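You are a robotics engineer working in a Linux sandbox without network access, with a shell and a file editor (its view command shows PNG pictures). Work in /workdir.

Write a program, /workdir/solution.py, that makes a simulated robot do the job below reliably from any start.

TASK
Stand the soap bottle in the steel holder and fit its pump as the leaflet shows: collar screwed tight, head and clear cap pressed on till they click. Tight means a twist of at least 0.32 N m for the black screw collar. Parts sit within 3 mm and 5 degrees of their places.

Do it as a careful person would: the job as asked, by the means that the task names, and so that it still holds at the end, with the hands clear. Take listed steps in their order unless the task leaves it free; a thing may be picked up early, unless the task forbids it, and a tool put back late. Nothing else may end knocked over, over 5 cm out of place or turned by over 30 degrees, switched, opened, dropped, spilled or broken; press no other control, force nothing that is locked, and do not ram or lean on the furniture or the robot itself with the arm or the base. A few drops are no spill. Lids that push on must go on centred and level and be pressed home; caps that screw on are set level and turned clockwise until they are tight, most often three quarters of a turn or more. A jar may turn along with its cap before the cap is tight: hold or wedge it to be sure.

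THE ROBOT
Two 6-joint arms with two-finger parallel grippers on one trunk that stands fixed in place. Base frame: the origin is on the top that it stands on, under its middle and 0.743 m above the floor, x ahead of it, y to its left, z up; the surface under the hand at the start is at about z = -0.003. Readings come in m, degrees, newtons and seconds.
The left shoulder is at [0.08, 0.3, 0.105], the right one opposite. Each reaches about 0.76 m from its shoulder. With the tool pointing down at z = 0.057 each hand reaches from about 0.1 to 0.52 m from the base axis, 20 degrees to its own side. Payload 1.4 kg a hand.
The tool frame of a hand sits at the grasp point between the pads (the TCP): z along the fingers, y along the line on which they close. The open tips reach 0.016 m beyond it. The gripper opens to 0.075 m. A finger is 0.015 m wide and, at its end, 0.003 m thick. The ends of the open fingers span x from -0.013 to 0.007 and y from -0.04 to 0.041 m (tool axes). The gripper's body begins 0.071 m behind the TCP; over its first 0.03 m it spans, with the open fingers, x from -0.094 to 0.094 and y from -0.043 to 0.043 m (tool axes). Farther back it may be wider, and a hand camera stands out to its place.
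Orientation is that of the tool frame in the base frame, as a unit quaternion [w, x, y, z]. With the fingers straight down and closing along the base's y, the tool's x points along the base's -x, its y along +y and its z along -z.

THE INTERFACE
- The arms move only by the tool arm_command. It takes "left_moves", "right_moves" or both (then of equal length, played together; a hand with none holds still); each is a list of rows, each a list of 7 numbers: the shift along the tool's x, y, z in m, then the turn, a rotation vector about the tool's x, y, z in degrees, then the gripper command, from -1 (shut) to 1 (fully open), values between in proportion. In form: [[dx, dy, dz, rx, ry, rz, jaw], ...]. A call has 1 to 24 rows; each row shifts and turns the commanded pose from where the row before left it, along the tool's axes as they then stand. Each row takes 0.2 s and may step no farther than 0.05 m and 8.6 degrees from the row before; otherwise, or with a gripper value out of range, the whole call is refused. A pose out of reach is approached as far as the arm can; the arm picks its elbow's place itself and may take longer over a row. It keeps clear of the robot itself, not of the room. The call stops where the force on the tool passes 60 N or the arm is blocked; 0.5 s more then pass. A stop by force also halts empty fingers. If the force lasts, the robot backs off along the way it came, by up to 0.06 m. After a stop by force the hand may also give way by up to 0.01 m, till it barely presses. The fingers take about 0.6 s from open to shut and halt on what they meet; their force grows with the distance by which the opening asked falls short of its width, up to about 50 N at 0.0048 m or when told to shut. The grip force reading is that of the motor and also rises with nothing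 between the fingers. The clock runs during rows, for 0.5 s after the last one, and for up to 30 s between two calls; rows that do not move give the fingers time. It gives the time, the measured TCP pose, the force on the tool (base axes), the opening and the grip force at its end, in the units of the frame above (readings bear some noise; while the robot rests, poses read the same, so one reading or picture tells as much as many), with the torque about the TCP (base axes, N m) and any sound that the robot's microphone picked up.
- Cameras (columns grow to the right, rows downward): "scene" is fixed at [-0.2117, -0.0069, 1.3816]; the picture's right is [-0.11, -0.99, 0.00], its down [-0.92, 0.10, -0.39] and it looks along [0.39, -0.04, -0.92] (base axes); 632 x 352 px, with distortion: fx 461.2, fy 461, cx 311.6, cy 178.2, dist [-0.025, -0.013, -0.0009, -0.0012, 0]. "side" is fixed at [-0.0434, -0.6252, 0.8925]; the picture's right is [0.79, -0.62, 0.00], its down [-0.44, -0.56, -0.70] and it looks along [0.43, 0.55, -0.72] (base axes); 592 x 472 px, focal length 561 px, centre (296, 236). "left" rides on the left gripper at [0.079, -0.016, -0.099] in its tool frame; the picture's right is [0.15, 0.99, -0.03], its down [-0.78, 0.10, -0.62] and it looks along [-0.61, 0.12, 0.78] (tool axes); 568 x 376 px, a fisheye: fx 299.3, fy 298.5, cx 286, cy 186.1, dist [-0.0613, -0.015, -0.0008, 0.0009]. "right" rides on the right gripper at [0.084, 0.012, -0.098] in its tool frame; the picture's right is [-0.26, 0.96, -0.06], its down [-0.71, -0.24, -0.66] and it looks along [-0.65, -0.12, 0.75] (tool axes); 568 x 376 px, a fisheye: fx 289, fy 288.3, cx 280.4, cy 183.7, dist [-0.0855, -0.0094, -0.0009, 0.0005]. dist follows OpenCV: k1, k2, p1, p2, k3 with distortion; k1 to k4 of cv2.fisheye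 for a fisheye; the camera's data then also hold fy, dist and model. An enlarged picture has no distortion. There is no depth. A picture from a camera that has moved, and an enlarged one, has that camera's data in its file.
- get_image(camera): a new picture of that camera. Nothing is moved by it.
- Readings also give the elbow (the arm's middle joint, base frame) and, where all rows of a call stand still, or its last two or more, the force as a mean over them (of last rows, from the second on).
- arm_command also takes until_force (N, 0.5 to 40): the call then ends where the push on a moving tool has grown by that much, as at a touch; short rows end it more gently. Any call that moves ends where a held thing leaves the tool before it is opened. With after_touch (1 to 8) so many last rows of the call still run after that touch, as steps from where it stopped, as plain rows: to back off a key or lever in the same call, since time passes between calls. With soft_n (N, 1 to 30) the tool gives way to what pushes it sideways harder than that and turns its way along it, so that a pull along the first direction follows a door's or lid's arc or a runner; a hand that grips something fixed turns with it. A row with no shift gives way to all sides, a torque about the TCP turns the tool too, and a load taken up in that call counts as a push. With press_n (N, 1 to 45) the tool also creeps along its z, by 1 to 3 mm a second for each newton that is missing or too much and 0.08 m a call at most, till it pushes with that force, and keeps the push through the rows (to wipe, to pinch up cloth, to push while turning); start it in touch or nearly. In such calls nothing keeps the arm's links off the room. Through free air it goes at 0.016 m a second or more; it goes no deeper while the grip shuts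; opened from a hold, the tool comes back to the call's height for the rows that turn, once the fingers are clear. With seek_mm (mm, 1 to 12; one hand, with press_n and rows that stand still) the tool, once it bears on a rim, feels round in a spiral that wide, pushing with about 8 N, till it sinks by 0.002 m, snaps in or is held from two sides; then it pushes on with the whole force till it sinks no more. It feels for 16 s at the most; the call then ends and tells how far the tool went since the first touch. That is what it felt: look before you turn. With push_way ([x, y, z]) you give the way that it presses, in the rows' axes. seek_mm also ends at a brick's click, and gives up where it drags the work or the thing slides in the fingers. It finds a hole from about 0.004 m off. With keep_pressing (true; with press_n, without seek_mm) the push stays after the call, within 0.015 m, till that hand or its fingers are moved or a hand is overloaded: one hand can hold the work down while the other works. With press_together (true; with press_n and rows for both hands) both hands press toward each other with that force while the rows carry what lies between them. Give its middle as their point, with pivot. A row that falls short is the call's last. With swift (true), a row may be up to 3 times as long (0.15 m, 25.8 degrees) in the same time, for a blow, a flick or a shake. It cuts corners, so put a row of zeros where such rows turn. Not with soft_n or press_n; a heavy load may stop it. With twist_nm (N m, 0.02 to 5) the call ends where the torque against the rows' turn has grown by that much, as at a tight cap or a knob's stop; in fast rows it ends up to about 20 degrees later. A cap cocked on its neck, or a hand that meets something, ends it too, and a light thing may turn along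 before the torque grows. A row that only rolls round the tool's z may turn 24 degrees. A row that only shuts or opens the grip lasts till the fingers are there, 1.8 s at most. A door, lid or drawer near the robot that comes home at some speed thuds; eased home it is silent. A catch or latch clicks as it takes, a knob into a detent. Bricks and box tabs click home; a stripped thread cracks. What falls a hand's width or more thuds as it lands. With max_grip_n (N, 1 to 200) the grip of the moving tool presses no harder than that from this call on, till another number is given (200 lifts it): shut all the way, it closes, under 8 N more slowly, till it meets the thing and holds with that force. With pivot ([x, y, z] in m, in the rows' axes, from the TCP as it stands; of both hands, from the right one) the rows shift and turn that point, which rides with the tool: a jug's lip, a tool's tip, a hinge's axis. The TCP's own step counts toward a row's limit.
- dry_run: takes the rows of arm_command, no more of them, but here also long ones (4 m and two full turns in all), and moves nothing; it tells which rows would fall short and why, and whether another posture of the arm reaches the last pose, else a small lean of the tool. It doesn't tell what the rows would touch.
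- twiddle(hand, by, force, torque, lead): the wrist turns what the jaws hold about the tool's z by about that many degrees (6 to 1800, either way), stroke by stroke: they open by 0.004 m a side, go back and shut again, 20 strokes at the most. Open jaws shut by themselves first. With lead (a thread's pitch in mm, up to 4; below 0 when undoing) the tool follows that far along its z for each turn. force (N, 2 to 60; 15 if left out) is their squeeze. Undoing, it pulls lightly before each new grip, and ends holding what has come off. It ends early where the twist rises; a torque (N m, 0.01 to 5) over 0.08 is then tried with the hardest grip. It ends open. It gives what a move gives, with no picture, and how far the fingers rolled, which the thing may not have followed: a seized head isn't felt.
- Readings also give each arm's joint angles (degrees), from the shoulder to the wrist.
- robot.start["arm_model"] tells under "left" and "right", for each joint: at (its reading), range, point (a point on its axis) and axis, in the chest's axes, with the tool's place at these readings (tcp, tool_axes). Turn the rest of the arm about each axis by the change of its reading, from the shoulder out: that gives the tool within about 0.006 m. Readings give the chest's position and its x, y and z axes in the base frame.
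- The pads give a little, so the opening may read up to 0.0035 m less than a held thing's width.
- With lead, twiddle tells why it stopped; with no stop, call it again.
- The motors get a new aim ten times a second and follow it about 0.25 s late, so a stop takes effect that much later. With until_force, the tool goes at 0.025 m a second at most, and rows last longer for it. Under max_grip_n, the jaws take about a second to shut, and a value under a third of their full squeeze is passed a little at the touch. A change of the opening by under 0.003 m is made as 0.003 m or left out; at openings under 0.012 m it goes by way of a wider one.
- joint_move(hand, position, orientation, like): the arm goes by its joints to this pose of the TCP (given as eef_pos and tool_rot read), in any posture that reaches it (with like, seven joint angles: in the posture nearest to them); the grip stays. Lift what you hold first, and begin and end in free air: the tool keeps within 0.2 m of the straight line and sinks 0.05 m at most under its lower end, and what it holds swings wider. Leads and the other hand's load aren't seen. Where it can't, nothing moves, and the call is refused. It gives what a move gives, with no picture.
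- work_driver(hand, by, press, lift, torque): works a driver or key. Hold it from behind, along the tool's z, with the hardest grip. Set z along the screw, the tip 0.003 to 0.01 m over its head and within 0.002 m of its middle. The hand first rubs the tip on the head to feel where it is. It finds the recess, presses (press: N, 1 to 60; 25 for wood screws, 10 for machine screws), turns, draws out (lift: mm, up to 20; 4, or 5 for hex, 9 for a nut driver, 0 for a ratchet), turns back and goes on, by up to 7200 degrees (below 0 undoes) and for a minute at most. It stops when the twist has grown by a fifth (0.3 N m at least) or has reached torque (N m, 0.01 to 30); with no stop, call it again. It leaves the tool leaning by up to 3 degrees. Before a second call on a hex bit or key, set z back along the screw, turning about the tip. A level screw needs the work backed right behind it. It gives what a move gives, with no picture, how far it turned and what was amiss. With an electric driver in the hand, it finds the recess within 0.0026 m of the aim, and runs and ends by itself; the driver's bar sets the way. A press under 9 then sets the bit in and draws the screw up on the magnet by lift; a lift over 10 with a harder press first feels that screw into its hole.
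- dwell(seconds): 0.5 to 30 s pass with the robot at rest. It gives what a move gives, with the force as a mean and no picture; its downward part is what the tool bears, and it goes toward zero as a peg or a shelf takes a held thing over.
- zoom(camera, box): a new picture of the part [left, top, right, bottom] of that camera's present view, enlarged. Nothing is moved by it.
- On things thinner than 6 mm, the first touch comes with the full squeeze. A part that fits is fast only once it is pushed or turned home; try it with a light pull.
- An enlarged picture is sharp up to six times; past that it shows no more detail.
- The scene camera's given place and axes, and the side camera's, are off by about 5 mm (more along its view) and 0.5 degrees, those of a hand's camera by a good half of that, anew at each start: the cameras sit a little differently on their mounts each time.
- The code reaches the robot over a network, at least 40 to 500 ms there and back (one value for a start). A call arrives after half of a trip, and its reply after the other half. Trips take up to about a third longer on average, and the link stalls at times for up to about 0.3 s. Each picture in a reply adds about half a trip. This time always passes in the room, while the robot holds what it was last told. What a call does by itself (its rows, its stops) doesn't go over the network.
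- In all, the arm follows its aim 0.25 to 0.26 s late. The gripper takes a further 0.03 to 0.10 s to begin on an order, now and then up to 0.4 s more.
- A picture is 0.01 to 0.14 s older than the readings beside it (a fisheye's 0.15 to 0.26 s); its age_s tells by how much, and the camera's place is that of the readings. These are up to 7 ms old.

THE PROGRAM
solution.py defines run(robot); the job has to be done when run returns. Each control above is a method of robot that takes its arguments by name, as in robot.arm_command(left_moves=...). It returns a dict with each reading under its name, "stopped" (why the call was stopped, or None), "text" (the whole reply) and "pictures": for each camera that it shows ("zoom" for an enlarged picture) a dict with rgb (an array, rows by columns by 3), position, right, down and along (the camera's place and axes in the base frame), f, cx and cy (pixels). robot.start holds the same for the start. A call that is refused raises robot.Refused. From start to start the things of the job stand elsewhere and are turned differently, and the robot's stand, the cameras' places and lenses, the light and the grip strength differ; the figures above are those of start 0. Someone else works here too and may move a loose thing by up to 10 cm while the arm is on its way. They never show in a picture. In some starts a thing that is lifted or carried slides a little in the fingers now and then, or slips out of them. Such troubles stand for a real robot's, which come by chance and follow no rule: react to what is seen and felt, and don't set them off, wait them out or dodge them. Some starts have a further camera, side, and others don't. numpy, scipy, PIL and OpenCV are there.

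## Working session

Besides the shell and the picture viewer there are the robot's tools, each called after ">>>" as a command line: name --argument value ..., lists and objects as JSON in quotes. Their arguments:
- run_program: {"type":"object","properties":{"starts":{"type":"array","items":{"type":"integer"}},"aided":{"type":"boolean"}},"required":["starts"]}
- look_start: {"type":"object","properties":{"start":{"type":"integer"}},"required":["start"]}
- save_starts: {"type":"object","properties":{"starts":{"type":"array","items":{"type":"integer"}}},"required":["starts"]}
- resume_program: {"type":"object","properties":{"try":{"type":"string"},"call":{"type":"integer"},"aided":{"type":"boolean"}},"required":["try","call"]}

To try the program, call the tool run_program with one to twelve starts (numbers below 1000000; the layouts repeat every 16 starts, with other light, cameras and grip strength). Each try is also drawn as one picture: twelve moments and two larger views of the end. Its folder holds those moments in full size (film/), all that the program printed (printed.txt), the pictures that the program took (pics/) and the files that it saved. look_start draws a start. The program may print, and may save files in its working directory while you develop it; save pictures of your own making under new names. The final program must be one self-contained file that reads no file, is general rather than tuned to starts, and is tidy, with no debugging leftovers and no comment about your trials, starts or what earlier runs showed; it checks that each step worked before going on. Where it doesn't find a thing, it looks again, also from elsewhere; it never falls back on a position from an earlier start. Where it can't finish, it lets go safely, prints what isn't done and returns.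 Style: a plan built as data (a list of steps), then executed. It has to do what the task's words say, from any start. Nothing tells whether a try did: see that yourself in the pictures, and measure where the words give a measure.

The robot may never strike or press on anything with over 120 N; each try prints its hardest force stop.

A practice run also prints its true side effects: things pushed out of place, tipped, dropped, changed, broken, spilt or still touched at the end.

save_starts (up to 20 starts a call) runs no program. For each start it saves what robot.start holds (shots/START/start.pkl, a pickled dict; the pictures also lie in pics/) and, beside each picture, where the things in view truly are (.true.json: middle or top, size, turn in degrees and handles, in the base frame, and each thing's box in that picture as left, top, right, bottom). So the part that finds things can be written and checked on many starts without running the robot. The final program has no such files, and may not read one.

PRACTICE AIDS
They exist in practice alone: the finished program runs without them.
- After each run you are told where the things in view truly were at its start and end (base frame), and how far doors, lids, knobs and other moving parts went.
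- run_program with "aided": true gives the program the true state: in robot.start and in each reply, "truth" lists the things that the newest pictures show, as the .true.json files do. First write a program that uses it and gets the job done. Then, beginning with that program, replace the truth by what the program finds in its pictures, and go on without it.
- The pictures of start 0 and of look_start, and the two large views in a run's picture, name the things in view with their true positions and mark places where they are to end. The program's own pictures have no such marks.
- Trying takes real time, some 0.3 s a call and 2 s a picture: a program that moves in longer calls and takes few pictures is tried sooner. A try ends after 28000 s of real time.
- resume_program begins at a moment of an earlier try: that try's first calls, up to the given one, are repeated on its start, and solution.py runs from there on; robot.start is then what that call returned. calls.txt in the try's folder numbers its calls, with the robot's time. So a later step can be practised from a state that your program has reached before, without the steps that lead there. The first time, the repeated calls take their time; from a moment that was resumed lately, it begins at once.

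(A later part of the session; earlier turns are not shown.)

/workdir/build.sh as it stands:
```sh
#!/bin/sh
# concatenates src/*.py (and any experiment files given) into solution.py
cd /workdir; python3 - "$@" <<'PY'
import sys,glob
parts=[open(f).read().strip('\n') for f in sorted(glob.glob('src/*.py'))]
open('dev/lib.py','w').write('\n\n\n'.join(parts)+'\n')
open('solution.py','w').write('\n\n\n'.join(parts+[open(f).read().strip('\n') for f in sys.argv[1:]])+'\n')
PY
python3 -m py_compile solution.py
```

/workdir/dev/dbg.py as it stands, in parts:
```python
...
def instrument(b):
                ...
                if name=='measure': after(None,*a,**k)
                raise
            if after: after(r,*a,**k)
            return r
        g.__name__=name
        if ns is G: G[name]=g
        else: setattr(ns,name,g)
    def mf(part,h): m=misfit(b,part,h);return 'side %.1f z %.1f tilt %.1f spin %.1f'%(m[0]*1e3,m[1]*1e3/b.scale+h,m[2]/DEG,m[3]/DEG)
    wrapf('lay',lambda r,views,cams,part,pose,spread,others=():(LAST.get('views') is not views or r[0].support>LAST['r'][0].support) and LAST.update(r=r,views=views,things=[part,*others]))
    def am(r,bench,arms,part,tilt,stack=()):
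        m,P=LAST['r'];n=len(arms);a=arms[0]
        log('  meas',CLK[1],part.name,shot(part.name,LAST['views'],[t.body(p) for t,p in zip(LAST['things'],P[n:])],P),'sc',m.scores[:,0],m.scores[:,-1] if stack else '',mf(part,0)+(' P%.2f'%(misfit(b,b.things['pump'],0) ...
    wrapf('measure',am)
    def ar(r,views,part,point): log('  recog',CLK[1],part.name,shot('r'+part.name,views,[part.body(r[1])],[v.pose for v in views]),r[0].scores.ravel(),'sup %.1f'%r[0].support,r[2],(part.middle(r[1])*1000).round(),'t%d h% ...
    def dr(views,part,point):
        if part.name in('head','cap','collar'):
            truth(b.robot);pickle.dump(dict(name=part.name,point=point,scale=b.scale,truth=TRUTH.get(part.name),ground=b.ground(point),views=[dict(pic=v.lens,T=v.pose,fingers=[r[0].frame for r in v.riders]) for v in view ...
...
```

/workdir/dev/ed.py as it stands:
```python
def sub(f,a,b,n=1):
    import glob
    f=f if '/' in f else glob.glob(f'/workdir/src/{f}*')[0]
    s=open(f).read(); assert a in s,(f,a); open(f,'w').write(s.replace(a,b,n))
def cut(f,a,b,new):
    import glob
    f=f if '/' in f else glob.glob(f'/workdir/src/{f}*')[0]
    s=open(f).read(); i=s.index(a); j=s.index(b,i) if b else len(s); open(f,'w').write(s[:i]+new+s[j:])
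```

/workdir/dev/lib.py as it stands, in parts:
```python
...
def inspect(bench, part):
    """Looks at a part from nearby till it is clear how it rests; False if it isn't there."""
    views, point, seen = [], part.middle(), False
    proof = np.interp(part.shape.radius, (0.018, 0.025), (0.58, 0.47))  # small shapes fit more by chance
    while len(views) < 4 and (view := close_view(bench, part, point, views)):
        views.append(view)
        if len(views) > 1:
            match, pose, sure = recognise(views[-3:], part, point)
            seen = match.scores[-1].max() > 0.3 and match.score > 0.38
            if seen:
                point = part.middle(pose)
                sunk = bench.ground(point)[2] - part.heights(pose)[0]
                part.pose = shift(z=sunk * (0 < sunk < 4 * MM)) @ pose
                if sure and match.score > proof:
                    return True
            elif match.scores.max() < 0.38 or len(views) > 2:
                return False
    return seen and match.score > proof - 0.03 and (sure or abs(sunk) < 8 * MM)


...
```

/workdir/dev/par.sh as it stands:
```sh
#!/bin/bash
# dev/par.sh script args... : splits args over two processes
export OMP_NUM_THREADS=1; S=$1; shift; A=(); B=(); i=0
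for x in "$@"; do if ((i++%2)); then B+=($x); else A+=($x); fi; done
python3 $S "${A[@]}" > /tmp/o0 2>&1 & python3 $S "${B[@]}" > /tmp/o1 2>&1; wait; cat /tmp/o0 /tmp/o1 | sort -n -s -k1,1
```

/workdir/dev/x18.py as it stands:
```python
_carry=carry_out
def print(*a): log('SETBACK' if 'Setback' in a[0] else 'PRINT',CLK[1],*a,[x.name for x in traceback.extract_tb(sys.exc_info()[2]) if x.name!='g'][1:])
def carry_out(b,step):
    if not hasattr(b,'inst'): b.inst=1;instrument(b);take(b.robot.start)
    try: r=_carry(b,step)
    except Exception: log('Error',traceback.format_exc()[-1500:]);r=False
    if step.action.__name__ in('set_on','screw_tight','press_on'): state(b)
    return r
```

```bash
cd /workdir && python3 - <<'EOF'
import sys; sys.path.insert(0,'dev')
from ed import *
sub('82','(0.58, 0.47)','(0.6, 0.47)')
sub('82','proof - 0.03','proof - 0.04')
EOF
./build.sh && dev/par.sh dev/mock.py 0 8 9 12 14 13 && ./build.sh dev/dbg.py dev/x18.py && cat dev/d.py
```

```text
0 |bot L11 |pum L29 |col R18 |sc R66 T0.80 straight g0.9 l66 F25 |hea R18 F59 |pr F61 |cap R~90:27 (0) R29 |pr F61 36s
8 |bot L11 |pum L29 |col R12 |sc L156 T0.77 back g-0.2 l66 F26 |hea R~90:8 (0) R~0:29 (12) R11 F69 |pr F66 |cap R24 |pr F70 54s
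9 |bot L18 |pum L36 |col R11 |sc R78 T0.63 back g-1.3 l66 F20 |hea R17 F35 |pr F78 |cap R29 |pr F78 48s
12 |bot L11 |pum L24 |col R24 |sc L180 T0.67 back g-1.7 l66 F21 |hea R24 F40 |pr F56 |cap R~90:20 (0) R29 |pr F55 48s
13 |bot L11 |pum L29 |col R24 |sc L180 T0.82 back g-1.7 l66 F26 |hea R18 F53 |pr F56 |cap R39 |pr F56 44s
14 |bot L24 |pum R42 |col R18 |sc R84 T0.82 back g-0.4 l66 F28 |hea R18 F49 |pr F47 |cap R~90:2 (0) R29 |pr F47 49s
import sys,glob,re
for d in sorted(glob.glob('runs/%s_*'%sys.argv[1])):
    print('--',d);n=None;last=None
    for l in open(d+'/log.txt'):
        l=re.sub(' +',' ',l.strip())
        if l.startswith('DROPPED'): n=l.split()[1];print(l,end=' ')
        elif n and l.startswith('TRUE'): print(re.search(n+r'\[[^\]]*\] \S+ \S+',l)[0]);n=None
        elif re.match('SETBACK|PRINT|Error|OOR',l) and 'not in the fingers' not in l:
            m=re.sub(r"Setback in the step '[^']*': |'",'',l)[:190];k=m.split(' ',2)[-1]
            print('  (again)' if k==last else m);last=k
```

>>> run_program --starts '[126,124,132,133,134,135,138,139,140,142]'

```text
start 126: the program ran to its end; ended at 131 s after 81 calls; force stops 0; side effects: none; picture: runs/066_start126/film.png
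truly, at the start (base frame, m): steel holder middle [0.346, -0.034, 0.015], turned 23.0 degrees; hand soap bottle middle [0.023, 0.113, 0.054], turned 11.0 degrees; foaming pump middle [0.16, 0.192, 0.077], turned -112.0 degrees; black screw collar middle [0.404, -0.162, 0.02], turned -104.0 degrees; white pump head middle [0.432, -0.218, 0.018], turned 2.0 degrees; clear cap middle [0.447, -0.132, 0.026], turned 133.0 degrees; cap board middle [0.405, -0.202, 0.003], turned -47.0 degrees; bottle board middle [0.148, 0.14, 0.052], turned -51.0 degrees; pump leaflet middle [0.687, -0.121, 0.138], turned -52.0 degrees
truly, at the end (base frame, m): steel holder middle [0.346, -0.034, 0.015], turned 23.0 degrees; hand soap bottle middle [0.023, 0.113, 0.054], turned 11.0 degrees; foaming pump middle [0.16, 0.192, 0.077], turned -112.0 degrees; black screw collar middle [0.404, -0.162, 0.02], turned -104.0 degrees; white pump head middle [0.432, -0.218, 0.018], turned 2.0 degrees; clear cap middle [0.447, -0.132, 0.026], turned 133.0 degrees; cap board middle [0.405, -0.202, 0.003], turned -47.0 degrees; pump leaflet middle [0.687, -0.121, 0.138], turned -52.0 degrees; bottle board middle [0.148, 0.14, 0.052], turned -51.0 degrees

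start 124: the program ran to its end; ended at 139 s after 85 calls; force stops 0; side effects: none; picture: runs/066_start124/film.png
truly, at the start (base frame, m): steel holder middle [0.32, 0.05, 0.008], turned -9.0 degrees; hand soap bottle middle [0.285, 0.15, 0.054], turned 38.0 degrees; foaming pump middle [0.335, 0.276, 0.074], turned 55.0 degrees; black screw collar middle [0.339, -0.227, 0.013], turned -164.0 degrees; white pump head middle [0.292, -0.081, 0.003], turned -144.0 degrees; clear cap middle [0.396, -0.162, 0.011], turned 162.0 degrees; pump leaflet middle [0.512, -0.33, 0.135], turned -93.0 degrees; bottle board middle [0.305, 0.229, 0.047], turned -70.0 degrees; cap board middle [0.272, -0.218, -0.004], turned -130.0 degrees
truly, at the end (base frame, m): steel holder middle [0.32, 0.05, 0.008], turned -9.0 degrees; hand soap bottle middle [0.285, 0.15, 0.054], turned 38.0 degrees; foaming pump middle [0.335, 0.276, 0.074], turned 55.0 degrees; black screw collar middle [0.339, -0.227, 0.013], turned -164.0 degrees; white pump head middle [0.292, -0.081, 0.003], turned -144.0 degrees; clear cap middle [0.396, -0.162, 0.011], turned 162.0 degrees; cap board middle [0.272, -0.218, -0.004], turned -130.0 degrees; pump leaflet middle [0.512, -0.33, 0.135], turned -93.0 degrees; bottle board middle [0.305, 0.229, 0.047], turned -70.0 degrees

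start 132: the program ran to its end; ended at 150 s after 94 calls; force stops 0; side effects: none; picture: runs/066_start132/film.png
truly, at the start (base frame, m): steel holder middle [0.254, -0.098, 0.007], turned -3.0 degrees; hand soap bottle middle [0.34, 0.076, 0.052], turned -168.0 degrees; foaming pump middle [0.287, 0.14, 0.071], turned 82.0 degrees; black screw collar middle [0.253, -0.311, 0.012], turned -106.0 degrees; white pump head middle [0.283, -0.347, 0.01], turned 135.0 degrees; clear cap middle [0.34, -0.309, 0.018], turned 85.0 degrees; pump leaflet middle [0.507, -0.356, 0.128], turned -91.0 degrees; cap board middle [0.282, -0.344, -0.005], turned -91.0 degrees; bottle board middle [0.259, 0.093, 0.045], turned -68.0 degrees
truly, at the end (base frame, m): steel holder middle [0.254, -0.098, 0.007], turned -3.0 degrees; hand soap bottle middle [0.34, 0.076, 0.052], turned -168.0 degrees; foaming pump middle [0.287, 0.14, 0.071], turned 82.0 degrees; black screw collar middle [0.253, -0.311, 0.012], turned -106.0 degrees; white pump head middle [0.283, -0.347, 0.01], turned 135.0 degrees; clear cap middle [0.34, -0.309, 0.018], turned 85.0 degrees; cap board middle [0.282, -0.344, -0.005], turned -91.0 degrees; pump leaflet middle [0.507, -0.356, 0.128], turned -91.0 degrees; bottle board middle [0.259, 0.093, 0.045], turned -68.0 degrees

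start 133: the program ran to its end; ended at 171 s after 91 calls; force stops 0; side effects: none; picture: runs/066_start133/film.png
truly, at the start (base frame, m): steel holder middle [0.269, -0.022, 0.01], turned -45.0 degrees; hand soap bottle middle [0.317, 0.114, 0.055], turned 4.0 degrees; foaming pump middle [0.371, 0.209, 0.075], turned -115.0 degrees; black screw collar middle [0.221, -0.213, 0.015], turned -38.0 degrees; white pump head middle [0.294, -0.299, 0.012], turned 9.0 degrees; clear cap middle [0.317, -0.22, 0.021], turned -17.0 degrees; pump leaflet middle [0.509, -0.394, 0.131], turned -82.0 degrees; bottle board middle [0.325, 0.178, 0.049], turned -93.0 degrees; cap board middle [0.271, -0.274, -0.002], turned -100.0 degrees
truly, at the end (base frame, m): steel holder middle [0.269, -0.022, 0.01], turned -45.0 degrees; hand soap bottle middle [0.317, 0.114, 0.055], turned 4.0 degrees; foaming pump middle [0.371, 0.209, 0.075], turned -115.0 degrees; black screw collar middle [0.221, -0.213, 0.015], turned -38.0 degrees; white pump head middle [0.294, -0.299, 0.012], turned 9.0 degrees; clear cap middle [0.317, -0.22, 0.021], turned -17.0 degrees; cap board middle [0.271, -0.274, -0.002], turned -100.0 degrees; pump leaflet middle [0.509, -0.394, 0.131], turned -82.0 degrees; bottle board middle [0.325, 0.178, 0.049], turned -93.0 degrees

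start 134: the program ran to its end; ended at 132 s after 83 calls; force stops 0; side effects: none; picture: runs/066_start134/film.png
truly, at the start (base frame, m): steel holder middle [0.319, -0.071, 0.016], turned 158.0 degrees; hand soap bottle middle [0.318, 0.104, 0.062], turned -115.0 degrees; foaming pump middle [0.387, 0.162, 0.082], turned -25.0 degrees; black screw collar middle [0.223, -0.276, 0.021], turned 145.0 degrees; white pump head middle [0.265, -0.331, 0.018], turned -179.0 degrees; clear cap middle [0.303, -0.338, 0.026], turned 80.0 degrees; pump leaflet middle [0.546, -0.339, 0.14], turned -91.0 degrees; bottle board middle [0.337, 0.135, 0.055], turned -99.0 degrees; cap board middle [0.256, -0.321, 0.003], turned -79.0 degrees
truly, at the end (base frame, m): steel holder middle [0.319, -0.071, 0.016], turned 158.0 degrees; hand soap bottle middle [0.318, 0.104, 0.062], turned -115.0 degrees; foaming pump middle [0.387, 0.162, 0.082], turned -25.0 degrees; black screw collar middle [0.223, -0.276, 0.021], turned 145.0 degrees; white pump head middle [0.265, -0.331, 0.018], turned -179.0 degrees; clear cap middle [0.303, -0.338, 0.026], turned 80.0 degrees; cap board middle [0.256, -0.321, 0.003], turned -79.0 degrees; pump leaflet middle [0.546, -0.339, 0.14], turned -91.0 degrees; bottle board middle [0.337, 0.135, 0.055], turned -99.0 degrees

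start 135: the program ran to its end; ended at 129 s after 79 calls; force stops 0; side effects: none; picture: runs/066_start135/film.png
truly, at the start (base frame, m): steel holder middle [0.361, -0.139, 0.013], turned 38.0 degrees; hand soap bottle middle [0.356, 0.115, 0.056], turned 127.0 degrees; foaming pump middle [0.351, 0.181, 0.075], turned -14.0 degrees; black screw collar middle [0.34, -0.281, 0.018], turned 177.0 degrees; white pump head middle [0.428, -0.333, 0.008], turned -151.0 degrees; clear cap middle [0.249, -0.304, 0.024], turned -20.0 degrees; cap board middle [0.318, -0.336, 0.002], turned -84.0 degrees; bottle board middle [0.317, 0.141, 0.05], turned -77.0 degrees; pump leaflet middle [0.556, -0.378, 0.123], turned -86.0 degrees
truly, at the end (base frame, m): steel holder middle [0.361, -0.139, 0.013], turned 38.0 degrees; hand soap bottle middle [0.356, 0.115, 0.056], turned 127.0 degrees; foaming pump middle [0.351, 0.181, 0.075], turned -14.0 degrees; black screw collar middle [0.34, -0.281, 0.018], turned 177.0 degrees; white pump head middle [0.428, -0.333, 0.008], turned -151.0 degrees; clear cap middle [0.249, -0.304, 0.024], turned -20.0 degrees; cap board middle [0.318, -0.336, 0.002], turned -84.0 degrees; pump leaflet middle [0.556, -0.378, 0.123], turned -86.0 degrees; bottle board middle [0.317, 0.141, 0.05], turned -77.0 degrees

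start 138: the program ran to its end; ended at 129 s after 81 calls; force stops 0; side effects: none; picture: runs/066_start138/film.png
truly, at the start (base frame, m): steel holder middle [0.256, -0.018, 0.006], turned 171.0 degrees; hand soap bottle middle [0.358, 0.14, 0.05], turned -110.0 degrees; foaming pump middle [0.348, 0.202, 0.07], turned -2.0 degrees; black screw collar middle [0.325, -0.275, 0.011], turned 64.0 degrees; white pump head middle [0.266, -0.172, 0.008], turned -69.0 degrees; clear cap middle [0.223, -0.261, 0.016], turned 108.0 degrees; pump leaflet middle [0.517, -0.305, 0.121], turned -88.0 degrees; bottle board middle [0.306, 0.167, 0.044], turned -88.0 degrees; cap board middle [0.264, -0.235, -0.006], turned -71.0 degrees
truly, at the end (base frame, m): steel holder middle [0.256, -0.018, 0.006], turned 171.0 degrees; hand soap bottle middle [0.358, 0.14, 0.05], turned -110.0 degrees; foaming pump middle [0.348, 0.202, 0.07], turned -2.0 degrees; black screw collar middle [0.325, -0.275, 0.011], turned 64.0 degrees; white pump head middle [0.266, -0.172, 0.008], turned -69.0 degrees; clear cap middle [0.223, -0.261, 0.016], turned 108.0 degrees; cap board middle [0.264, -0.235, -0.006], turned -71.0 degrees; pump leaflet middle [0.517, -0.305, 0.121], turned -88.0 degrees; bottle board middle [0.306, 0.167, 0.044], turned -88.0 degrees

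start 139: the program ran to its end; ended at 146 s after 88 calls; force stops 0; side effects: none; picture: runs/066_start139/film.png
truly, at the start (base frame, m): steel holder middle [0.337, -0.092, 0.006], turned 167.0 degrees; hand soap bottle middle [0.338, 0.067, 0.053], turned -57.0 degrees; foaming pump middle [0.428, 0.145, 0.073], turned 174.0 degrees; black screw collar middle [0.245, -0.379, 0.004], turned -121.0 degrees; white pump head middle [0.414, -0.267, 0.009], turned -167.0 degrees; clear cap middle [0.366, -0.348, 0.017], turned 16.0 degrees; cap board middle [0.358, -0.354, -0.006], turned -77.0 degrees; bottle board middle [0.381, 0.113, 0.046], turned -94.0 degrees; pump leaflet middle [0.584, -0.407, 0.133], turned -87.0 degrees
truly, at the end (base frame, m): steel holder middle [0.337, -0.092, 0.006], turned 167.0 degrees; hand soap bottle middle [0.338, 0.067, 0.053], turned -57.0 degrees; foaming pump middle [0.428, 0.145, 0.073], turned 174.0 degrees; black screw collar middle [0.245, -0.379, 0.004], turned -121.0 degrees; white pump head middle [0.414, -0.267, 0.009], turned -167.0 degrees; clear cap middle [0.366, -0.348, 0.017], turned 16.0 degrees; cap board middle [0.358, -0.354, -0.006], turned -77.0 degrees; pump leaflet middle [0.584, -0.407, 0.133], turned -87.0 degrees; bottle board middle [0.381, 0.113, 0.046], turned -94.0 degrees

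start 140: the program ran to its end; ended at 134 s after 79 calls; force stops 0; side effects: none; picture: runs/066_start140/film.png
truly, at the start (base frame, m): steel holder middle [0.32, 0.05, 0.008], turned -9.0 degrees; hand soap bottle middle [0.285, 0.15, 0.054], turned 38.0 degrees; foaming pump middle [0.335, 0.276, 0.074], turned 55.0 degrees; black screw collar middle [0.339, -0.227, 0.013], turned -164.0 degrees; white pump head middle [0.292, -0.081, 0.003], turned -144.0 degrees; clear cap middle [0.356, -0.149, 0.011], turned -18.0 degrees; pump leaflet middle [0.512, -0.33, 0.135], turned -93.0 degrees; bottle board middle [0.305, 0.229, 0.047], turned -70.0 degrees; cap board middle [0.272, -0.218, -0.004], turned -130.0 degrees
truly, at the end (base frame, m): steel holder middle [0.32, 0.05, 0.008], turned -9.0 degrees; hand soap bottle middle [0.285, 0.15, 0.054], turned 38.0 degrees; foaming pump middle [0.335, 0.276, 0.074], turned 55.0 degrees; black screw collar middle [0.339, -0.227, 0.013], turned -164.0 degrees; white pump head middle [0.292, -0.081, 0.003], turned -144.0 degrees; clear cap middle [0.356, -0.149, 0.011], turned -18.0 degrees; cap board middle [0.272, -0.218, -0.004], turned -130.0 degrees; pump leaflet middle [0.512, -0.33, 0.135], turned -93.0 degrees; bottle board middle [0.305, 0.229, 0.047], turned -70.0 degrees

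start 142: the program ran to its end; ended at 122 s after 84 calls; force stops 0; side effects: none; picture: runs/066_start142/film.png
truly, at the start (base frame, m): steel holder middle [0.346, -0.034, 0.015], turned 23.0 degrees; hand soap bottle middle [0.027, 0.113, 0.051], turned 11.0 degrees; foaming pump middle [0.16, 0.192, 0.077], turned -112.0 degrees; black screw collar middle [0.404, -0.162, 0.02], turned -104.0 degrees; white pump head middle [0.432, -0.218, 0.018], turned 2.0 degrees; clear cap middle [0.447, -0.132, 0.026], turned 133.0 degrees; cap board middle [0.405, -0.202, 0.003], turned -47.0 degrees; bottle board middle [0.148, 0.14, 0.052], turned -51.0 degrees; pump leaflet middle [0.687, -0.121, 0.138], turned -52.0 degrees
truly, at the end (base frame, m): steel holder middle [0.346, -0.034, 0.015], turned 23.0 degrees; hand soap bottle middle [0.027, 0.113, 0.051], turned 11.0 degrees; foaming pump middle [0.16, 0.192, 0.077], turned -112.0 degrees; black screw collar middle [0.404, -0.162, 0.02], turned -104.0 degrees; white pump head middle [0.432, -0.218, 0.018], turned 2.0 degrees; clear cap middle [0.447, -0.132, 0.026], turned 133.0 degrees; cap board middle [0.405, -0.202, 0.003], turned -47.0 degrees; pump leaflet middle [0.687, -0.121, 0.138], turned -52.0 degrees; bottle board middle [0.148, 0.14, 0.052], turned -51.0 degrees
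```

```bash
cd /workdir && tail -n 12 runs/066_start126/log.txt | cut -c1-220; grep -h "Error:" runs/066_*/log.txt | sort | uniq -c
```

```text
  File "solution.py", line 1625, in recognise
    found.append(fitted(cameras, pose))
                 ~~~~~~^^^^^^^^^^^^^^^
  File "solution.py", line 1613, in fitted
    match, (*cameras, pose) = lay(views, cameras, part, pose, doubts(3, 8), play=3.0)
                              ~~~^^^^^^^^^^^^^^^^^^^^^^^^^^^^^^^^^^^^^^^^^^^^^^^^^^^^
  File "solution.py", line 2408, in g
    if after: after(r,*a,**k)
              ~~~~~^^^^^^^^^^
TypeError: instrument.<locals>.<lambda>() got an unexpected keyword argument 'play'

PRINT 81 Not done: find the clear cap; find the head; find the collar; stand the bottle in the holder; put the pump into the bottle; set the collar on the neck; screw the collar tight; see how the holder stands now; set 
     10 TypeError: instrument.<locals>.<lambda>() got an unexpected keyword argument 'play'
```

```bash
cd /workdir && sed -i 's/lambda r,views,cams,part,pose,spread,others=():/lambda r,views,cams,part,pose,spread,others=(),play=1:/' dev/dbg.py && grep -n "route\|fence" dev/dbg.py dev/x18.py; ./build.sh dev/dbg.py dev/x18.py && grep -c "others=(),play=1" solution.py
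```

```text
1
```

>>> run_program --starts '[126,124,132,133,134,135,138,139,140,142]'

```text
start 126: the program ran to its end; ended at 1635 s after 933 calls; force stops 0; side effects: none; picture: runs/067_start126/film.png
truly, at the start (base frame, m): steel holder middle [0.346, -0.034, 0.015], turned 23.0 degrees; hand soap bottle middle [0.023, 0.113, 0.054], turned 11.0 degrees; foaming pump middle [0.16, 0.192, 0.077], turned -112.0 degrees; black screw collar middle [0.404, -0.162, 0.02], turned -104.0 degrees; white pump head middle [0.432, -0.218, 0.018], turned 2.0 degrees; clear cap middle [0.447, -0.132, 0.026], turned 133.0 degrees; cap board middle [0.405, -0.202, 0.003], turned -47.0 degrees; bottle board middle [0.148, 0.14, 0.052], turned -51.0 degrees; pump leaflet middle [0.687, -0.121, 0.138], turned -52.0 degrees
truly, at the end (base frame, m): steel holder middle [0.346, -0.034, 0.015], turned 23.0 degrees; hand soap bottle middle [0.346, -0.034, 0.061], turned -67.0 degrees; foaming pump middle [0.346, -0.034, 0.085], turned -154.0 degrees; black screw collar middle [0.346, -0.034, 0.113], turned -98.0 degrees; white pump head middle [0.344, -0.035, 0.15], turned -67.0 degrees; clear cap middle [0.346, -0.034, 0.142], turned -81.0 degrees; bottle board middle [0.147, 0.14, 0.052], turned -51.0 degrees

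start 124: the program ran to its end; ended at 1286 s after 792 calls; force stops 0; side effects: none; picture: runs/067_start124/film.png
truly, at the start (base frame, m): steel holder middle [0.32, 0.05, 0.008], turned -9.0 degrees; hand soap bottle middle [0.285, 0.15, 0.054], turned 38.0 degrees; foaming pump middle [0.335, 0.276, 0.074], turned 55.0 degrees; black screw collar middle [0.339, -0.227, 0.013], turned -164.0 degrees; white pump head middle [0.292, -0.081, 0.003], turned -144.0 degrees; clear cap middle [0.396, -0.162, 0.011], turned 162.0 degrees; pump leaflet middle [0.512, -0.33, 0.135], turned -93.0 degrees; bottle board middle [0.305, 0.229, 0.047], turned -70.0 degrees; cap board middle [0.272, -0.218, -0.004], turned -130.0 degrees
truly, at the end (base frame, m): steel holder middle [0.321, 0.049, 0.008], turned -10.0 degrees; hand soap bottle middle [0.321, 0.049, 0.057], turned 79.0 degrees; foaming pump middle [0.32, 0.05, 0.082], turned 15.0 degrees; black screw collar middle [0.321, 0.049, 0.112], turned 80.0 degrees; white pump head middle [0.323, 0.049, 0.152], turned 76.0 degrees; clear cap middle [0.321, 0.049, 0.143], turned -97.0 degrees; bottle board middle [0.305, 0.229, 0.047], turned -70.0 degrees; cap board middle [0.272, -0.218, -0.004], turned -130.0 degrees; pump leaflet middle [0.514, -0.329, 0.135], turned -94.0 degrees

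start 132: the program ran to its end; ended at 1096 s after 678 calls; force stops 0; side effects: none; picture: runs/067_start132/film.png
truly, at the start (base frame, m): steel holder middle [0.254, -0.098, 0.007], turned -3.0 degrees; hand soap bottle middle [0.34, 0.076, 0.052], turned -168.0 degrees; foaming pump middle [0.287, 0.14, 0.071], turned 82.0 degrees; black screw collar middle [0.253, -0.311, 0.012], turned -106.0 degrees; white pump head middle [0.283, -0.347, 0.01], turned 135.0 degrees; clear cap middle [0.34, -0.309, 0.018], turned 85.0 degrees; pump leaflet middle [0.507, -0.356, 0.128], turned -91.0 degrees; cap board middle [0.282, -0.344, -0.005], turned -91.0 degrees; bottle board middle [0.259, 0.093, 0.045], turned -68.0 degrees
truly, at the end (base frame, m): steel holder middle [0.254, -0.1, 0.007], turned -4.0 degrees; hand soap bottle middle [0.254, -0.1, 0.055], turned 177.0 degrees; foaming pump middle [0.254, -0.1, 0.079], turned 57.0 degrees; black screw collar middle [0.254, -0.1, 0.108], turned -74.0 degrees; white pump head middle [0.254, -0.098, 0.146], turned 176.0 degrees; clear cap middle [0.254, -0.1, 0.138], turned -151.0 degrees; cap board middle [0.282, -0.344, -0.005], turned -91.0 degrees; pump leaflet middle [0.507, -0.356, 0.128], turned -91.0 degrees; bottle board middle [0.26, 0.094, 0.045], turned -68.0 degrees

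start 133: the program ran to its end; ended at 1456 s after 817 calls; force stops 0; side effects: none; picture: runs/067_start133/film.png
truly, at the start (base frame, m): steel holder middle [0.269, -0.022, 0.01], turned -45.0 degrees; hand soap bottle middle [0.317, 0.114, 0.055], turned 4.0 degrees; foaming pump middle [0.371, 0.209, 0.075], turned -115.0 degrees; black screw collar middle [0.221, -0.213, 0.015], turned -38.0 degrees; white pump head middle [0.294, -0.299, 0.012], turned 9.0 degrees; clear cap middle [0.317, -0.22, 0.021], turned -17.0 degrees; pump leaflet middle [0.509, -0.394, 0.131], turned -82.0 degrees; bottle board middle [0.325, 0.178, 0.049], turned -93.0 degrees; cap board middle [0.271, -0.274, -0.002], turned -100.0 degrees
truly, at the end (base frame, m): steel holder middle [0.27, -0.022, 0.01], turned -44.0 degrees; hand soap bottle middle [0.27, -0.021, 0.058], turned -44.0 degrees; foaming pump middle [0.27, -0.022, 0.083], turned -172.0 degrees; black screw collar middle [0.27, -0.021, 0.112], turned -46.0 degrees; white pump head middle [0.268, -0.023, 0.152], turned -45.0 degrees; clear cap middle [0.27, -0.021, 0.143], turned -85.0 degrees; cap board middle [0.271, -0.274, -0.002], turned -100.0 degrees; pump leaflet middle [0.509, -0.394, 0.131], turned -82.0 degrees; bottle board middle [0.325, 0.178, 0.049], turned -93.0 degrees

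start 134: the program ran to its end; ended at 1155 s after 780 calls; force stops 0; side effects: none; picture: runs/067_start134/film.png
truly, at the start (base frame, m): steel holder middle [0.319, -0.071, 0.016], turned 158.0 degrees; hand soap bottle middle [0.318, 0.104, 0.062], turned -115.0 degrees; foaming pump middle [0.387, 0.162, 0.082], turned -25.0 degrees; black screw collar middle [0.223, -0.276, 0.021], turned 145.0 degrees; white pump head middle [0.265, -0.331, 0.018], turned -179.0 degrees; clear cap middle [0.303, -0.338, 0.026], turned 80.0 degrees; pump leaflet middle [0.546, -0.339, 0.14], turned -91.0 degrees; bottle board middle [0.337, 0.135, 0.055], turned -99.0 degrees; cap board middle [0.256, -0.321, 0.003], turned -79.0 degrees
truly, at the end (base frame, m): steel holder middle [0.319, -0.071, 0.016], turned 157.0 degrees; hand soap bottle middle [0.32, -0.072, 0.065], turned -113.0 degrees; foaming pump middle [0.319, -0.072, 0.09], turned -66.0 degrees; black screw collar middle [0.32, -0.072, 0.12], turned -14.0 degrees; white pump head middle [0.32, -0.07, 0.16], turned 158.0 degrees; clear cap middle [0.32, -0.072, 0.151], turned -109.0 degrees; cap board middle [0.262, -0.321, 0.003], turned -79.0 degrees; bottle board middle [0.338, 0.135, 0.055], turned -99.0 degrees; pump leaflet middle [0.546, -0.339, 0.14], turned -91.0 degrees

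start 135: the program ran to its end; ended at 1148 s after 832 calls; force stops 0; side effects: none; picture: runs/067_start135/film.png
truly, at the start (base frame, m): steel holder middle [0.361, -0.139, 0.013], turned 38.0 degrees; hand soap bottle middle [0.356, 0.115, 0.056], turned 127.0 degrees; foaming pump middle [0.351, 0.181, 0.075], turned -14.0 degrees; black screw collar middle [0.34, -0.281, 0.018], turned 177.0 degrees; white pump head middle [0.428, -0.333, 0.008], turned -151.0 degrees; clear cap middle [0.249, -0.304, 0.024], turned -20.0 degrees; cap board middle [0.318, -0.336, 0.002], turned -84.0 degrees; bottle board middle [0.317, 0.141, 0.05], turned -77.0 degrees; pump leaflet middle [0.556, -0.378, 0.123], turned -86.0 degrees
truly, at the end (base frame, m): steel holder middle [0.362, -0.14, 0.013], turned 40.0 degrees; hand soap bottle middle [0.362, -0.139, 0.059], turned 130.0 degrees; foaming pump middle [0.362, -0.139, 0.082], turned -46.0 degrees; black screw collar middle [0.362, -0.139, 0.11], turned -13.0 degrees; white pump head middle [0.361, -0.14, 0.148], turned -51.0 degrees; clear cap middle [0.362, -0.139, 0.14], turned -138.0 degrees; cap board middle [0.318, -0.336, 0.002], turned -84.0 degrees; bottle board middle [0.318, 0.139, 0.05], turned -78.0 degrees; pump leaflet middle [0.556, -0.378, 0.123], turned -86.0 degrees

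start 138: the program ran to its end; ended at 949 s after 677 calls; force stops 0; side effects: none; picture: runs/067_start138/film.png
truly, at the start (base frame, m): steel holder middle [0.256, -0.018, 0.006], turned 171.0 degrees; hand soap bottle middle [0.358, 0.14, 0.05], turned -110.0 degrees; foaming pump middle [0.348, 0.202, 0.07], turned -2.0 degrees; black screw collar middle [0.325, -0.275, 0.011], turned 64.0 degrees; white pump head middle [0.266, -0.172, 0.008], turned -69.0 degrees; clear cap middle [0.223, -0.261, 0.016], turned 108.0 degrees; pump leaflet middle [0.517, -0.305, 0.121], turned -88.0 degrees; bottle board middle [0.306, 0.167, 0.044], turned -88.0 degrees; cap board middle [0.264, -0.235, -0.006], turned -71.0 degrees
truly, at the end (base frame, m): steel holder middle [0.256, -0.018, 0.006], turned 171.0 degrees; hand soap bottle middle [0.256, -0.019, 0.053], turned -100.0 degrees; foaming pump middle [0.257, -0.018, 0.078], turned -41.0 degrees; black screw collar middle [0.256, -0.019, 0.106], turned -116.0 degrees; white pump head middle [0.256, -0.021, 0.145], turned -10.0 degrees; clear cap middle [0.256, -0.019, 0.137], turned -107.0 degrees; cap board middle [0.264, -0.235, -0.006], turned -71.0 degrees; bottle board middle [0.306, 0.167, 0.044], turned -88.0 degrees; pump leaflet middle [0.517, -0.305, 0.121], turned -88.0 degrees

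start 139: the program ran to its end; ended at 1057 s after 677 calls; force stops 0; side effects: none; picture: runs/067_start139/film.png
truly, at the start (base frame, m): steel holder middle [0.337, -0.092, 0.006], turned 167.0 degrees; hand soap bottle middle [0.338, 0.067, 0.053], turned -57.0 degrees; foaming pump middle [0.428, 0.145, 0.073], turned 174.0 degrees; black screw collar middle [0.245, -0.379, 0.004], turned -121.0 degrees; white pump head middle [0.414, -0.267, 0.009], turned -167.0 degrees; clear cap middle [0.366, -0.348, 0.017], turned 16.0 degrees; cap board middle [0.358, -0.354, -0.006], turned -77.0 degrees; bottle board middle [0.381, 0.113, 0.046], turned -94.0 degrees; pump leaflet middle [0.584, -0.407, 0.133], turned -87.0 degrees
truly, at the end (base frame, m): steel holder middle [0.337, -0.091, 0.006], turned 167.0 degrees; hand soap bottle middle [0.337, -0.091, 0.056], turned -14.0 degrees; foaming pump middle [0.337, -0.091, 0.081], turned 139.0 degrees; black screw collar middle [0.337, -0.091, 0.11], turned -154.0 degrees; white pump head middle [0.338, -0.088, 0.151], turned 165.0 degrees; clear cap middle [0.337, -0.091, 0.142], turned -67.0 degrees; cap board middle [0.358, -0.354, -0.006], turned -77.0 degrees; pump leaflet middle [0.584, -0.407, 0.133], turned -87.0 degrees

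start 140: the program ran to its end; ended at 1076 s after 648 calls; force stops 0; side effects: none; picture: runs/067_start140/film.png
truly, at the start (base frame, m): steel holder middle [0.32, 0.05, 0.008], turned -9.0 degrees; hand soap bottle middle [0.285, 0.15, 0.054], turned 38.0 degrees; foaming pump middle [0.335, 0.276, 0.074], turned 55.0 degrees; black screw collar middle [0.339, -0.227, 0.013], turned -164.0 degrees; white pump head middle [0.292, -0.081, 0.003], turned -144.0 degrees; clear cap middle [0.356, -0.149, 0.011], turned -18.0 degrees; pump leaflet middle [0.512, -0.33, 0.135], turned -93.0 degrees; bottle board middle [0.305, 0.229, 0.047], turned -70.0 degrees; cap board middle [0.272, -0.218, -0.004], turned -130.0 degrees
truly, at the end (base frame, m): steel holder middle [0.321, 0.05, 0.008], turned -11.0 degrees; hand soap bottle middle [0.321, 0.049, 0.057], turned 79.0 degrees; foaming pump middle [0.321, 0.049, 0.082], turned 12.0 degrees; black screw collar middle [0.321, 0.049, 0.112], turned 90.0 degrees; white pump head middle [0.32, 0.047, 0.152], turned -11.0 degrees; clear cap middle [0.321, 0.049, 0.143], turned -75.0 degrees; bottle board middle [0.304, 0.229, 0.047], turned -70.0 degrees; cap board middle [0.272, -0.218, -0.004], turned -130.0 degrees; pump leaflet middle [0.527, -0.329, 0.135], turned -96.0 degrees

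start 142: the program ran to its end; ended at 1291 s after 961 calls; force stops 0; side effects: none; picture: runs/067_start142/film.png
truly, at the start (base frame, m): steel holder middle [0.346, -0.034, 0.015], turned 23.0 degrees; hand soap bottle middle [0.027, 0.113, 0.051], turned 11.0 degrees; foaming pump middle [0.16, 0.192, 0.077], turned -112.0 degrees; black screw collar middle [0.404, -0.162, 0.02], turned -104.0 degrees; white pump head middle [0.432, -0.218, 0.018], turned 2.0 degrees; clear cap middle [0.447, -0.132, 0.026], turned 133.0 degrees; cap board middle [0.405, -0.202, 0.003], turned -47.0 degrees; bottle board middle [0.148, 0.14, 0.052], turned -51.0 degrees; pump leaflet middle [0.687, -0.121, 0.138], turned -52.0 degrees
truly, at the end (base frame, m): steel holder middle [0.346, -0.034, 0.015], turned 23.0 degrees; hand soap bottle middle [0.346, -0.033, 0.061], turned 113.0 degrees; foaming pump middle [0.346, -0.034, 0.085], turned -147.0 degrees; black screw collar middle [0.346, -0.033, 0.113], turned -94.0 degrees; white pump head middle [0.348, -0.033, 0.15], turned 113.0 degrees; clear cap middle [0.346, -0.033, 0.142], turned -124.0 degrees; bottle board middle [0.148, 0.14, 0.052], turned -52.0 degrees
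```

```bash
cd /workdir; python3 dev/d.py 067; grep -H " plan " runs/067_start{126,140,124,142}/log.txt | cut -c10-120; sed -n '/plan cap/,+7p' runs/067_start140/log.txt | cut -c1-150
```

```text
-- runs/067_start124
SETBACK 655 something is in the way of the left hand. [set_on, fetch, pick, settle]
PRINT 792 The bottle stands in its holder with pump, collar, head and cap fitted. []
-- runs/067_start126
SETBACK 112 there is no clear way for the left arm. [set_on, fetch, pick, travel]
  (again)
OOR [right hand out of reach, approached as far as the arm can: row 13 (row 13: the arm would meet the other arm; short by 0.014 m and 1.0 degrees)] 13 (array([-66., -33., -3., 83., -0., -1.
SETBACK 220 the right arm: out of reach. [set_on, locate, inspect, close_view, look_from, travel, follow, play]
OOR [left hand out of reach, approached as far as the arm can: row 1 (row 1: the arm would meet the other arm; short by 0.005 m and 1.0 degrees)] 1 (array([-66., -33., -3., 83., -0., -1.]), 
SETBACK 691 the head isnt seen where it should be. [set_on, fetch, pick, measure]
PRINT 933 The bottle stands in its holder with pump, collar, head and cap fitted. []
-- runs/067_start132
PRINT 678 The bottle stands in its holder with pump, collar, head and cap fitted. []
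-- runs/067_start133
PRINT 817 The bottle stands in its holder with pump, collar, head and cap fitted. []
-- runs/067_start134
PRINT 780 The bottle stands in its holder with pump, collar, head and cap fitted. []
-- runs/067_start135
PRINT 832 The bottle stands in its holder with pump, collar, head and cap fitted. []
-- runs/067_start138
PRINT 677 The bottle stands in its holder with pump, collar, head and cap fitted. []
-- runs/067_start139
PRINT 677 The bottle stands in its holder with pump, collar, head and cap fitted. []
-- runs/067_start140
SETBACK 261 the right arm: stopped in row 24 (right hand): the arm was blocked; the commanded pose is now the measured one. [screw_tight, travel, follow, play]
  (again)
PRINT 648 The bottle stands in its holder with pump, collar, head and cap fitted. []
-- runs/067_start142
PRINT 961 The bottle stands in its holder with pump, collar, head and cap fitted. []
start126/log.txt: plan bottle left direct q [-124.    5.   31.   72.   14.   42.] lean 23
start126/log.txt: plan bottle left direct q [-124.    5.   31.   72.   14.   41.] lean 23
start126/log.txt: plan bottle right direct q [ 89.  35. -19.  70.   8.  76.] lean 6
start126/log.txt: plan pump right direct q [ 80.  25. -15.  38.   4.  -3.] lean 37
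start126/log.txt: plan collar right direct q [23. 20. 11. 43.  0.  5.] lean 11
start126/log.txt: plan head right direct q [ 15.  23.   7.  54. -17.  81.] lean 18
start126/log.txt: plan head right direct q [ 24.  23.   6.  57.  13. -90.] lean 11
start126/log.txt: plan cap right direct q [  22.   36.  -14.   70.   18. -113.] lean 18
start140/log.txt: plan bottle left direct q [-34.   0.  26.  53.  -4.  21.] lean 11
start140/log.txt: plan pump left direct q [ -6. -16.  30.  48.   4.  -4.] lean 29
start140/log.txt: plan collar right direct q [14. -4. 43. 27.  1.  2.] lean 22
start140/log.txt: plan head right direct q [ 48.  15.  23.  53. -22.  93.] lean 23
start140/log.txt: plan cap right direct q [ 36.  36.  -6.  71.  -7. -34.] lean 15
start124/log.txt: plan bottle left direct q [-34.   1.  26.  53.  -3.  19.] lean 11
start124/log.txt: plan pump left direct q [ -6. -17.  31.  47.   3.  -3.] lean 30
start124/log.txt: plan collar right direct q [14. -4. 44. 27.  0.  5.] lean 22
start124/log.txt: plan head right direct q [  38.   30.    3.   67.   31. -109.] lean 30
start124/log.txt: plan cap left direct q [-44.  53. -29.  38. -44.  54.] lean 51
start124/log.txt: plan cap left direct q [-46.  58. -43.  52. -36.  56.] lean 42
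start142/log.txt: plan bottle left direct q [-89. -21.  45.  63. -26.  78.] lean 24
start142/log.txt: plan pump right direct q [81. 21. -5. 28. -3.  4.] lean 42
start142/log.txt: plan collar right direct q [23. 20. 11. 43.  0.  4.] lean 11
start142/log.txt: plan head right direct q [ 12.  23.   7.  54. -11.  78.] lean 11
start142/log.txt: plan cap right direct q [ 12.  44. -22.  71.  14.  58.] lean 15
 plan cap right direct q [ 36.  36.  -6.  71.  -7. -34.] lean 15
  meas 573 cap #59 sc [0.6]  at [ 354.2 -154.7   10.3] t90 hold [-10.1   1.5  51.6]
  meas 575 cap #60 sc [0.59]  at [ 354.3 -153.9   10.6] t90 hold [-4.7  0.7 29.9]
  meas 577 cap #61 sc [0.56]  at [ 354.2 -153.7   10.2] t90 hold [-0.2 -0.3  8.7]
  gripped 37.2
  meas 585 cap #62 sc [0.54]  at [ 355.  -153.6   59.3] t91 hold [0.6 0.  8.3]
 watch ('right', array([ 55., -14.,  37.,  -9.,  -5.,   2.])) ('left', array([-20., -17.,  12.,  65., -35.,   2.]))
  meas 592 cap #63 sc [0.55 0.52] [0.58 0.53] side 1.7 z 80.8 tilt 0.4 spin -0.0 P106.28 hold [0.8 0.2 7.9]
```

```bash
cd /workdir && sed -n '/== screw/,/== set_on head/p' runs/067_start140/log.txt | cut -c1-200 | head -40; sed -n '1,40p' runs/067_start126/log.txt | cut -c1-290; cat dev/cs.py; ls runs/067_start140/film runs/067_start140/state*
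```

```text
== screw_tight collar [445.2, 258] cpu 98 rss 366
 screw left arc 180 helper [ 31.  46.  -6.  63.  67. -15.]
   !! [458.4, 261] stopped in row 24 (right hand): the arm was blocked; the commanded pose is now the measured one None
SETBACK 261 Setback in the step 'screw the collar tight': the right arm: stopped in row 24 (right hand): the arm was blocked; the commanded pose is now the measured one. ['screw_tight', 'travel', 'fol
 stood down 266
  recog 271 holder #35 [0.69 0.66] sup 13.6 True [323.  47.  70.] t0 h-26
== screw_tight collar [476.8, 271] cpu 116 rss 366
 screw left arc 180 helper [ 31.  46.  -6.  64.  67. -15.]
   !! [501.4, 273] stopped in row 24 (right hand): the arm was blocked; the commanded pose is now the measured one None
SETBACK 273 Setback in the step 'screw the collar tight': the right arm: stopped in row 24 (right hand): the arm was blocked; the commanded pose is now the measured one. ['screw_tight', 'travel', 'fol
 stood down 280
  recog 285 holder #36 [0.65 0.68] sup 13.4 True [323.  46.  71.] t0 h21
== screw_tight collar [528.3, 285] cpu 135 rss 366
 screw left arc 180 helper [ 31.  46.  -6.  63.  67. -15.]
  push 299 28  F [ 1.3  0.  24.5]
  meas 304 collar #37 sc [0.62] [0.77] side 0.7 z -6.4 tilt 0.2 spin -0.0 P106.29 hold [15.5  1.8 53.2]
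  meas 307 collar #38 sc [0.57] [0.76] side 1.0 z -6.3 tilt 0.5 spin -0.0 P106.26 hold [2.1 0.  9.2]
  gripped 37.4
  stroke 334 False 6 7 10 11 6 12 8 10 13 11 5 14 9 11 8 6 13 8 7 7 7 F [-4.8  4.3 -3. ]
  meas 340 collar #39 sc [0.6] [0.75] side 0.4 z -7.7 tilt 0.8 spin -0.0 P106.40 hold [0.2 1.1 9. ]
  gripped 37.2
  stroke 367 False 6 8 5 6 6 9 9 8 5 10 7 7 10 8 3 11 8 10 10 1 10 F [-5.4  4.3 -0.1]
  meas 373 collar #40 sc [0.59] [0.77] side 0.2 z -8.9 tilt 0.2 spin -0.0 P106.37 hold [ 2.2 -0.9  9.3]
  gripped 37.4
  stroke 397 False 10 5 10 9 8 9 5 8 9 9 11 7 11 9 9 10 9 11 6 3 9 6 F [-3.8  3.1  0.8]
  meas 403 collar #41 sc [0.61] [0.75] side 0.6 z -10.1 tilt 0.2 spin -0.0 P106.18 hold [ 2.1  0.1 10. ]
  gripped 37.4
  stroke 427 False 9 9 5 8 9 11 10 9 14 10 9 11 13 13 6 4 4 6 9 9 3 9 F [-7.3  5.9  0.5]
  meas 433 collar #42 sc [0.62] [0.76] side 0.5 z -11.8 tilt 0.3 spin -0.0 P106.25 hold [ 3.6 -0.3 10.2]
  gripped 37.4
  stroke 457 True 10 6 7 8 8 11 4 9 7 6 5 10 11 9 9 10 5 32 53 67 F [-3.9  0.6 -0.7]
  meas 463 collar #43 sc [0.58] [0.77] side 0.5 z -12.8 tilt 0.4 spin -0.0 P106.30 hold [ 3.5 -1.1  9.2]
  gripped 37.6
  stroke 467 True 18 71 F [ 2.8 -5.9  0.5]
  meas 475 collar #44 sc [0.62] [0.77] side 0.2 z -12.9 tilt 0.5 spin -0.0 P106.37 hold [15.2  2.8 49.8]
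  recog 483 holder #45 [0.66 0.69] sup 13.5 True [323.  46.  71.] t0 h24
== set_on head [810.9, 483] cpu 157 rss 366
 planview scene 23
survey [16.0, 23] ? ? ? ? ? ? ? ? ?
survey [16.0, 23] ? ? ? ? ? ? ? ? ?
 planview scene 77
calib 14 [0.75 0.65 0.74] [0.63 0.65 0.55] least 0.4776837978458417
  recog 81 cap #1 [0.48 0.5 ] sup 3.6 False [ 437. -146.   17.] t89 h-49
  recog 84 cap #2 [0.5  0.51 0.53] sup 4.8 True [ 437. -148.   17.] t89 h-50
  recog 92 head #3 [0.81 0.8 ] sup 9.7 True [ 418. -230.   12.] t0 h38
  recog 98 collar #4 [0.7  0.72] sup 9.7 True [ 391. -173.   14.] t0 h18
== set_on bottle [181.4, 98] cpu 67 rss 350
  recog 107 bottle #5 [0.5  0.62] sup 6.5 True [ 18. 114.  52.] t11 h-169
 plan bottle left direct q [-124.    5.   31.   72.   14.   42.] lean 23
SETBACK 112 Setback in the step 'stand the bottle in the holder': there is no clear way for the left arm. ['set_on', 'fetch', 'pick', 'travel']
 stood down 118
  recog 122 holder #6 [0.82 0.81] sup 10.3 True [339. -43.   9.] t0 h4
== set_on bottle [270.4, 122] cpu 105 rss 350
  recog 133 bottle #7 [0.52 0.61] sup 6.7 True [ 18. 114.  52.] t11 h-169
 plan bottle left direct q [-124.    5.   31.   72.   14.   41.] lean 23
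SETBACK 138 Setback in the step 'stand the bottle in the holder': there is no clear way for the left arm. ['set_on', 'fetch', 'pick', 'travel']
 stood down 144
  recog 148 holder #8 [0.81 0.8 ] sup 10.2 True [339. -43.   9.] t0 h7
== set_on bottle [360.0, 148] cpu 142 rss 350
  recog 156 bottle #9 [0.61 0.65] sup 8.3 True [ 26. 115.  55.] t11 h-166
 plan bottle right direct q [ 89.  35. -19.  70.   8.  76.] lean 6
  meas 161 bottle #10 sc [0.52]  at [ 19.9 120.2  53.7] t12 hold [ 3.7  2.  81.7]
  meas 163 bottle #11 sc [0.52]  at [ 19.7 120.5  55.8] t12 hold [-2.7  2.1 42.9]
  meas 165 bottle #12 sc [0.66]  at [ 19.  119.6  59.6] t12 hold [-0.8 -0.2 25.1]
  meas 167 bottle #13 sc [0.68]  at [ 18.8 119.2  60.3] t12 hold [ 1.3 -0.3  5.3]
  gripped 42.0
  meas 175 bottle #14 sc [0.7]  at [ 19.1 119.8 100.6] t12 hold [0.5 2.6 8.7]
 watch ('right', array([30., 16.,  1., 65., 19., 97.])) ('left', array([-37., -13.,  48.,  14., -20., 108.]))
  meas 184 bottle #15 sc [0.6  0.49] [0.48 0.69] side 4.5 z 49.5 tilt 0.4 spin 0.2 hold [0.4 2.6 9. ]
  meas 190 bottle #16 sc [0.6  0.53] [0.46 0.71] side 1.4 z 52.9 tilt 0.5 spin 0.7 hold [0.7 3.  8.6]
  meas 195 bottle #17 sc [0.63 0.56] [0.5 0.7] side 0.7 z 35.6 tilt 0.7 spin -0.9 hold [0.4 2.8 8.5]
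  push 197 3  F [0.2 1.1 0.3]
  meas 199 bottle #18 sc [0.65 0.58] [0.59 0.74] side 1.1 z 11.8 tilt 1.1 spin -0.8 hold [0.3 2.7 8.4]
  push 201 4  F [1.4 1.  3.9]
  meas 209 bottle #19 sc [0.62 0.61] [0.64 0.75] side 0.1 z 10.4 tilt 0.2 spin -1.0 hold [-11.9   3.4  45.1]
== set_on pump [473.8, 212] cpu 158 rss 350
   OOR ['right hand out of reach, approached as far as the arm can: row 13 (row 13: the arm would meet the other arm; short by 0.014 m and 1.0 degrees)'] 13 (array([-66., -33.,  -3.,  83.,  -0.,  -1.]), array([ 92.,  22., -24.,  63., -18.,  81.]))
"""contact sheet of a run's hand-camera pictures: cs.py run t0 t1 [cols size]"""
import sys,re,glob,json,cv2,numpy as np
d='runs/'+sys.argv[1]+'/';t0,t1=map(float,sys.argv[2:4]);cols,S=(map(int,sys.argv[4:6]) if len(sys.argv)>4 else (8,200))
calls=[l.split()[:2] for l in open(d+'calls.txt') if re.search('zoom|get_image',l)]
files=sorted((f for f in glob.glob(d+'pics/*.json') if '/000_' not in f),key=lambda f:int(f.split('/')[-1].split('_')[0]))
ims=[]
for (n,t),f in zip(calls,files):
    p=json.load(open(f))
    if t0<=float(t)<=t1 and p['position'][2]<.65:
        im=cv2.resize(cv2.imread(f[:-4]+'png'),(S,S),interpolation=cv2.INTER_AREA)
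        cv2.putText(im,'%s %ds'%(n,float(t)),(2,12),0,.42,(0,255,255));cv2.putText(im,'%.2f %.2f %.2f'%tuple(p['position']),(2,S-4),0,.4,(0,0,255));ims.append(im)
ims+=[0*ims[0]]*(-len(ims)%cols)
cv2.imwrite('v/a.png',np.vstack([np.hstack(ims[i:i+cols]) for i in range(0,len(ims),cols)]));print(len(ims))
runs/067_start140/state149.pkl
runs/067_start140/state202.pkl
runs/067_start140/state258.pkl
runs/067_start140/state271.pkl
runs/067_start140/state285.pkl
runs/067_start140/state483.pkl
runs/067_start140/state563.pkl
runs/067_start140/state621.pkl
runs/067_start140/state95.pkl

runs/067_start140/film:
00_0s.png
01_67s.png
02_89s.png
03_131s.png
04_196s.png
05_275s.png
06_341s.png
07_473s.png
08_651s.png
09_849s.png
10_942s.png
11_1076s.png
```

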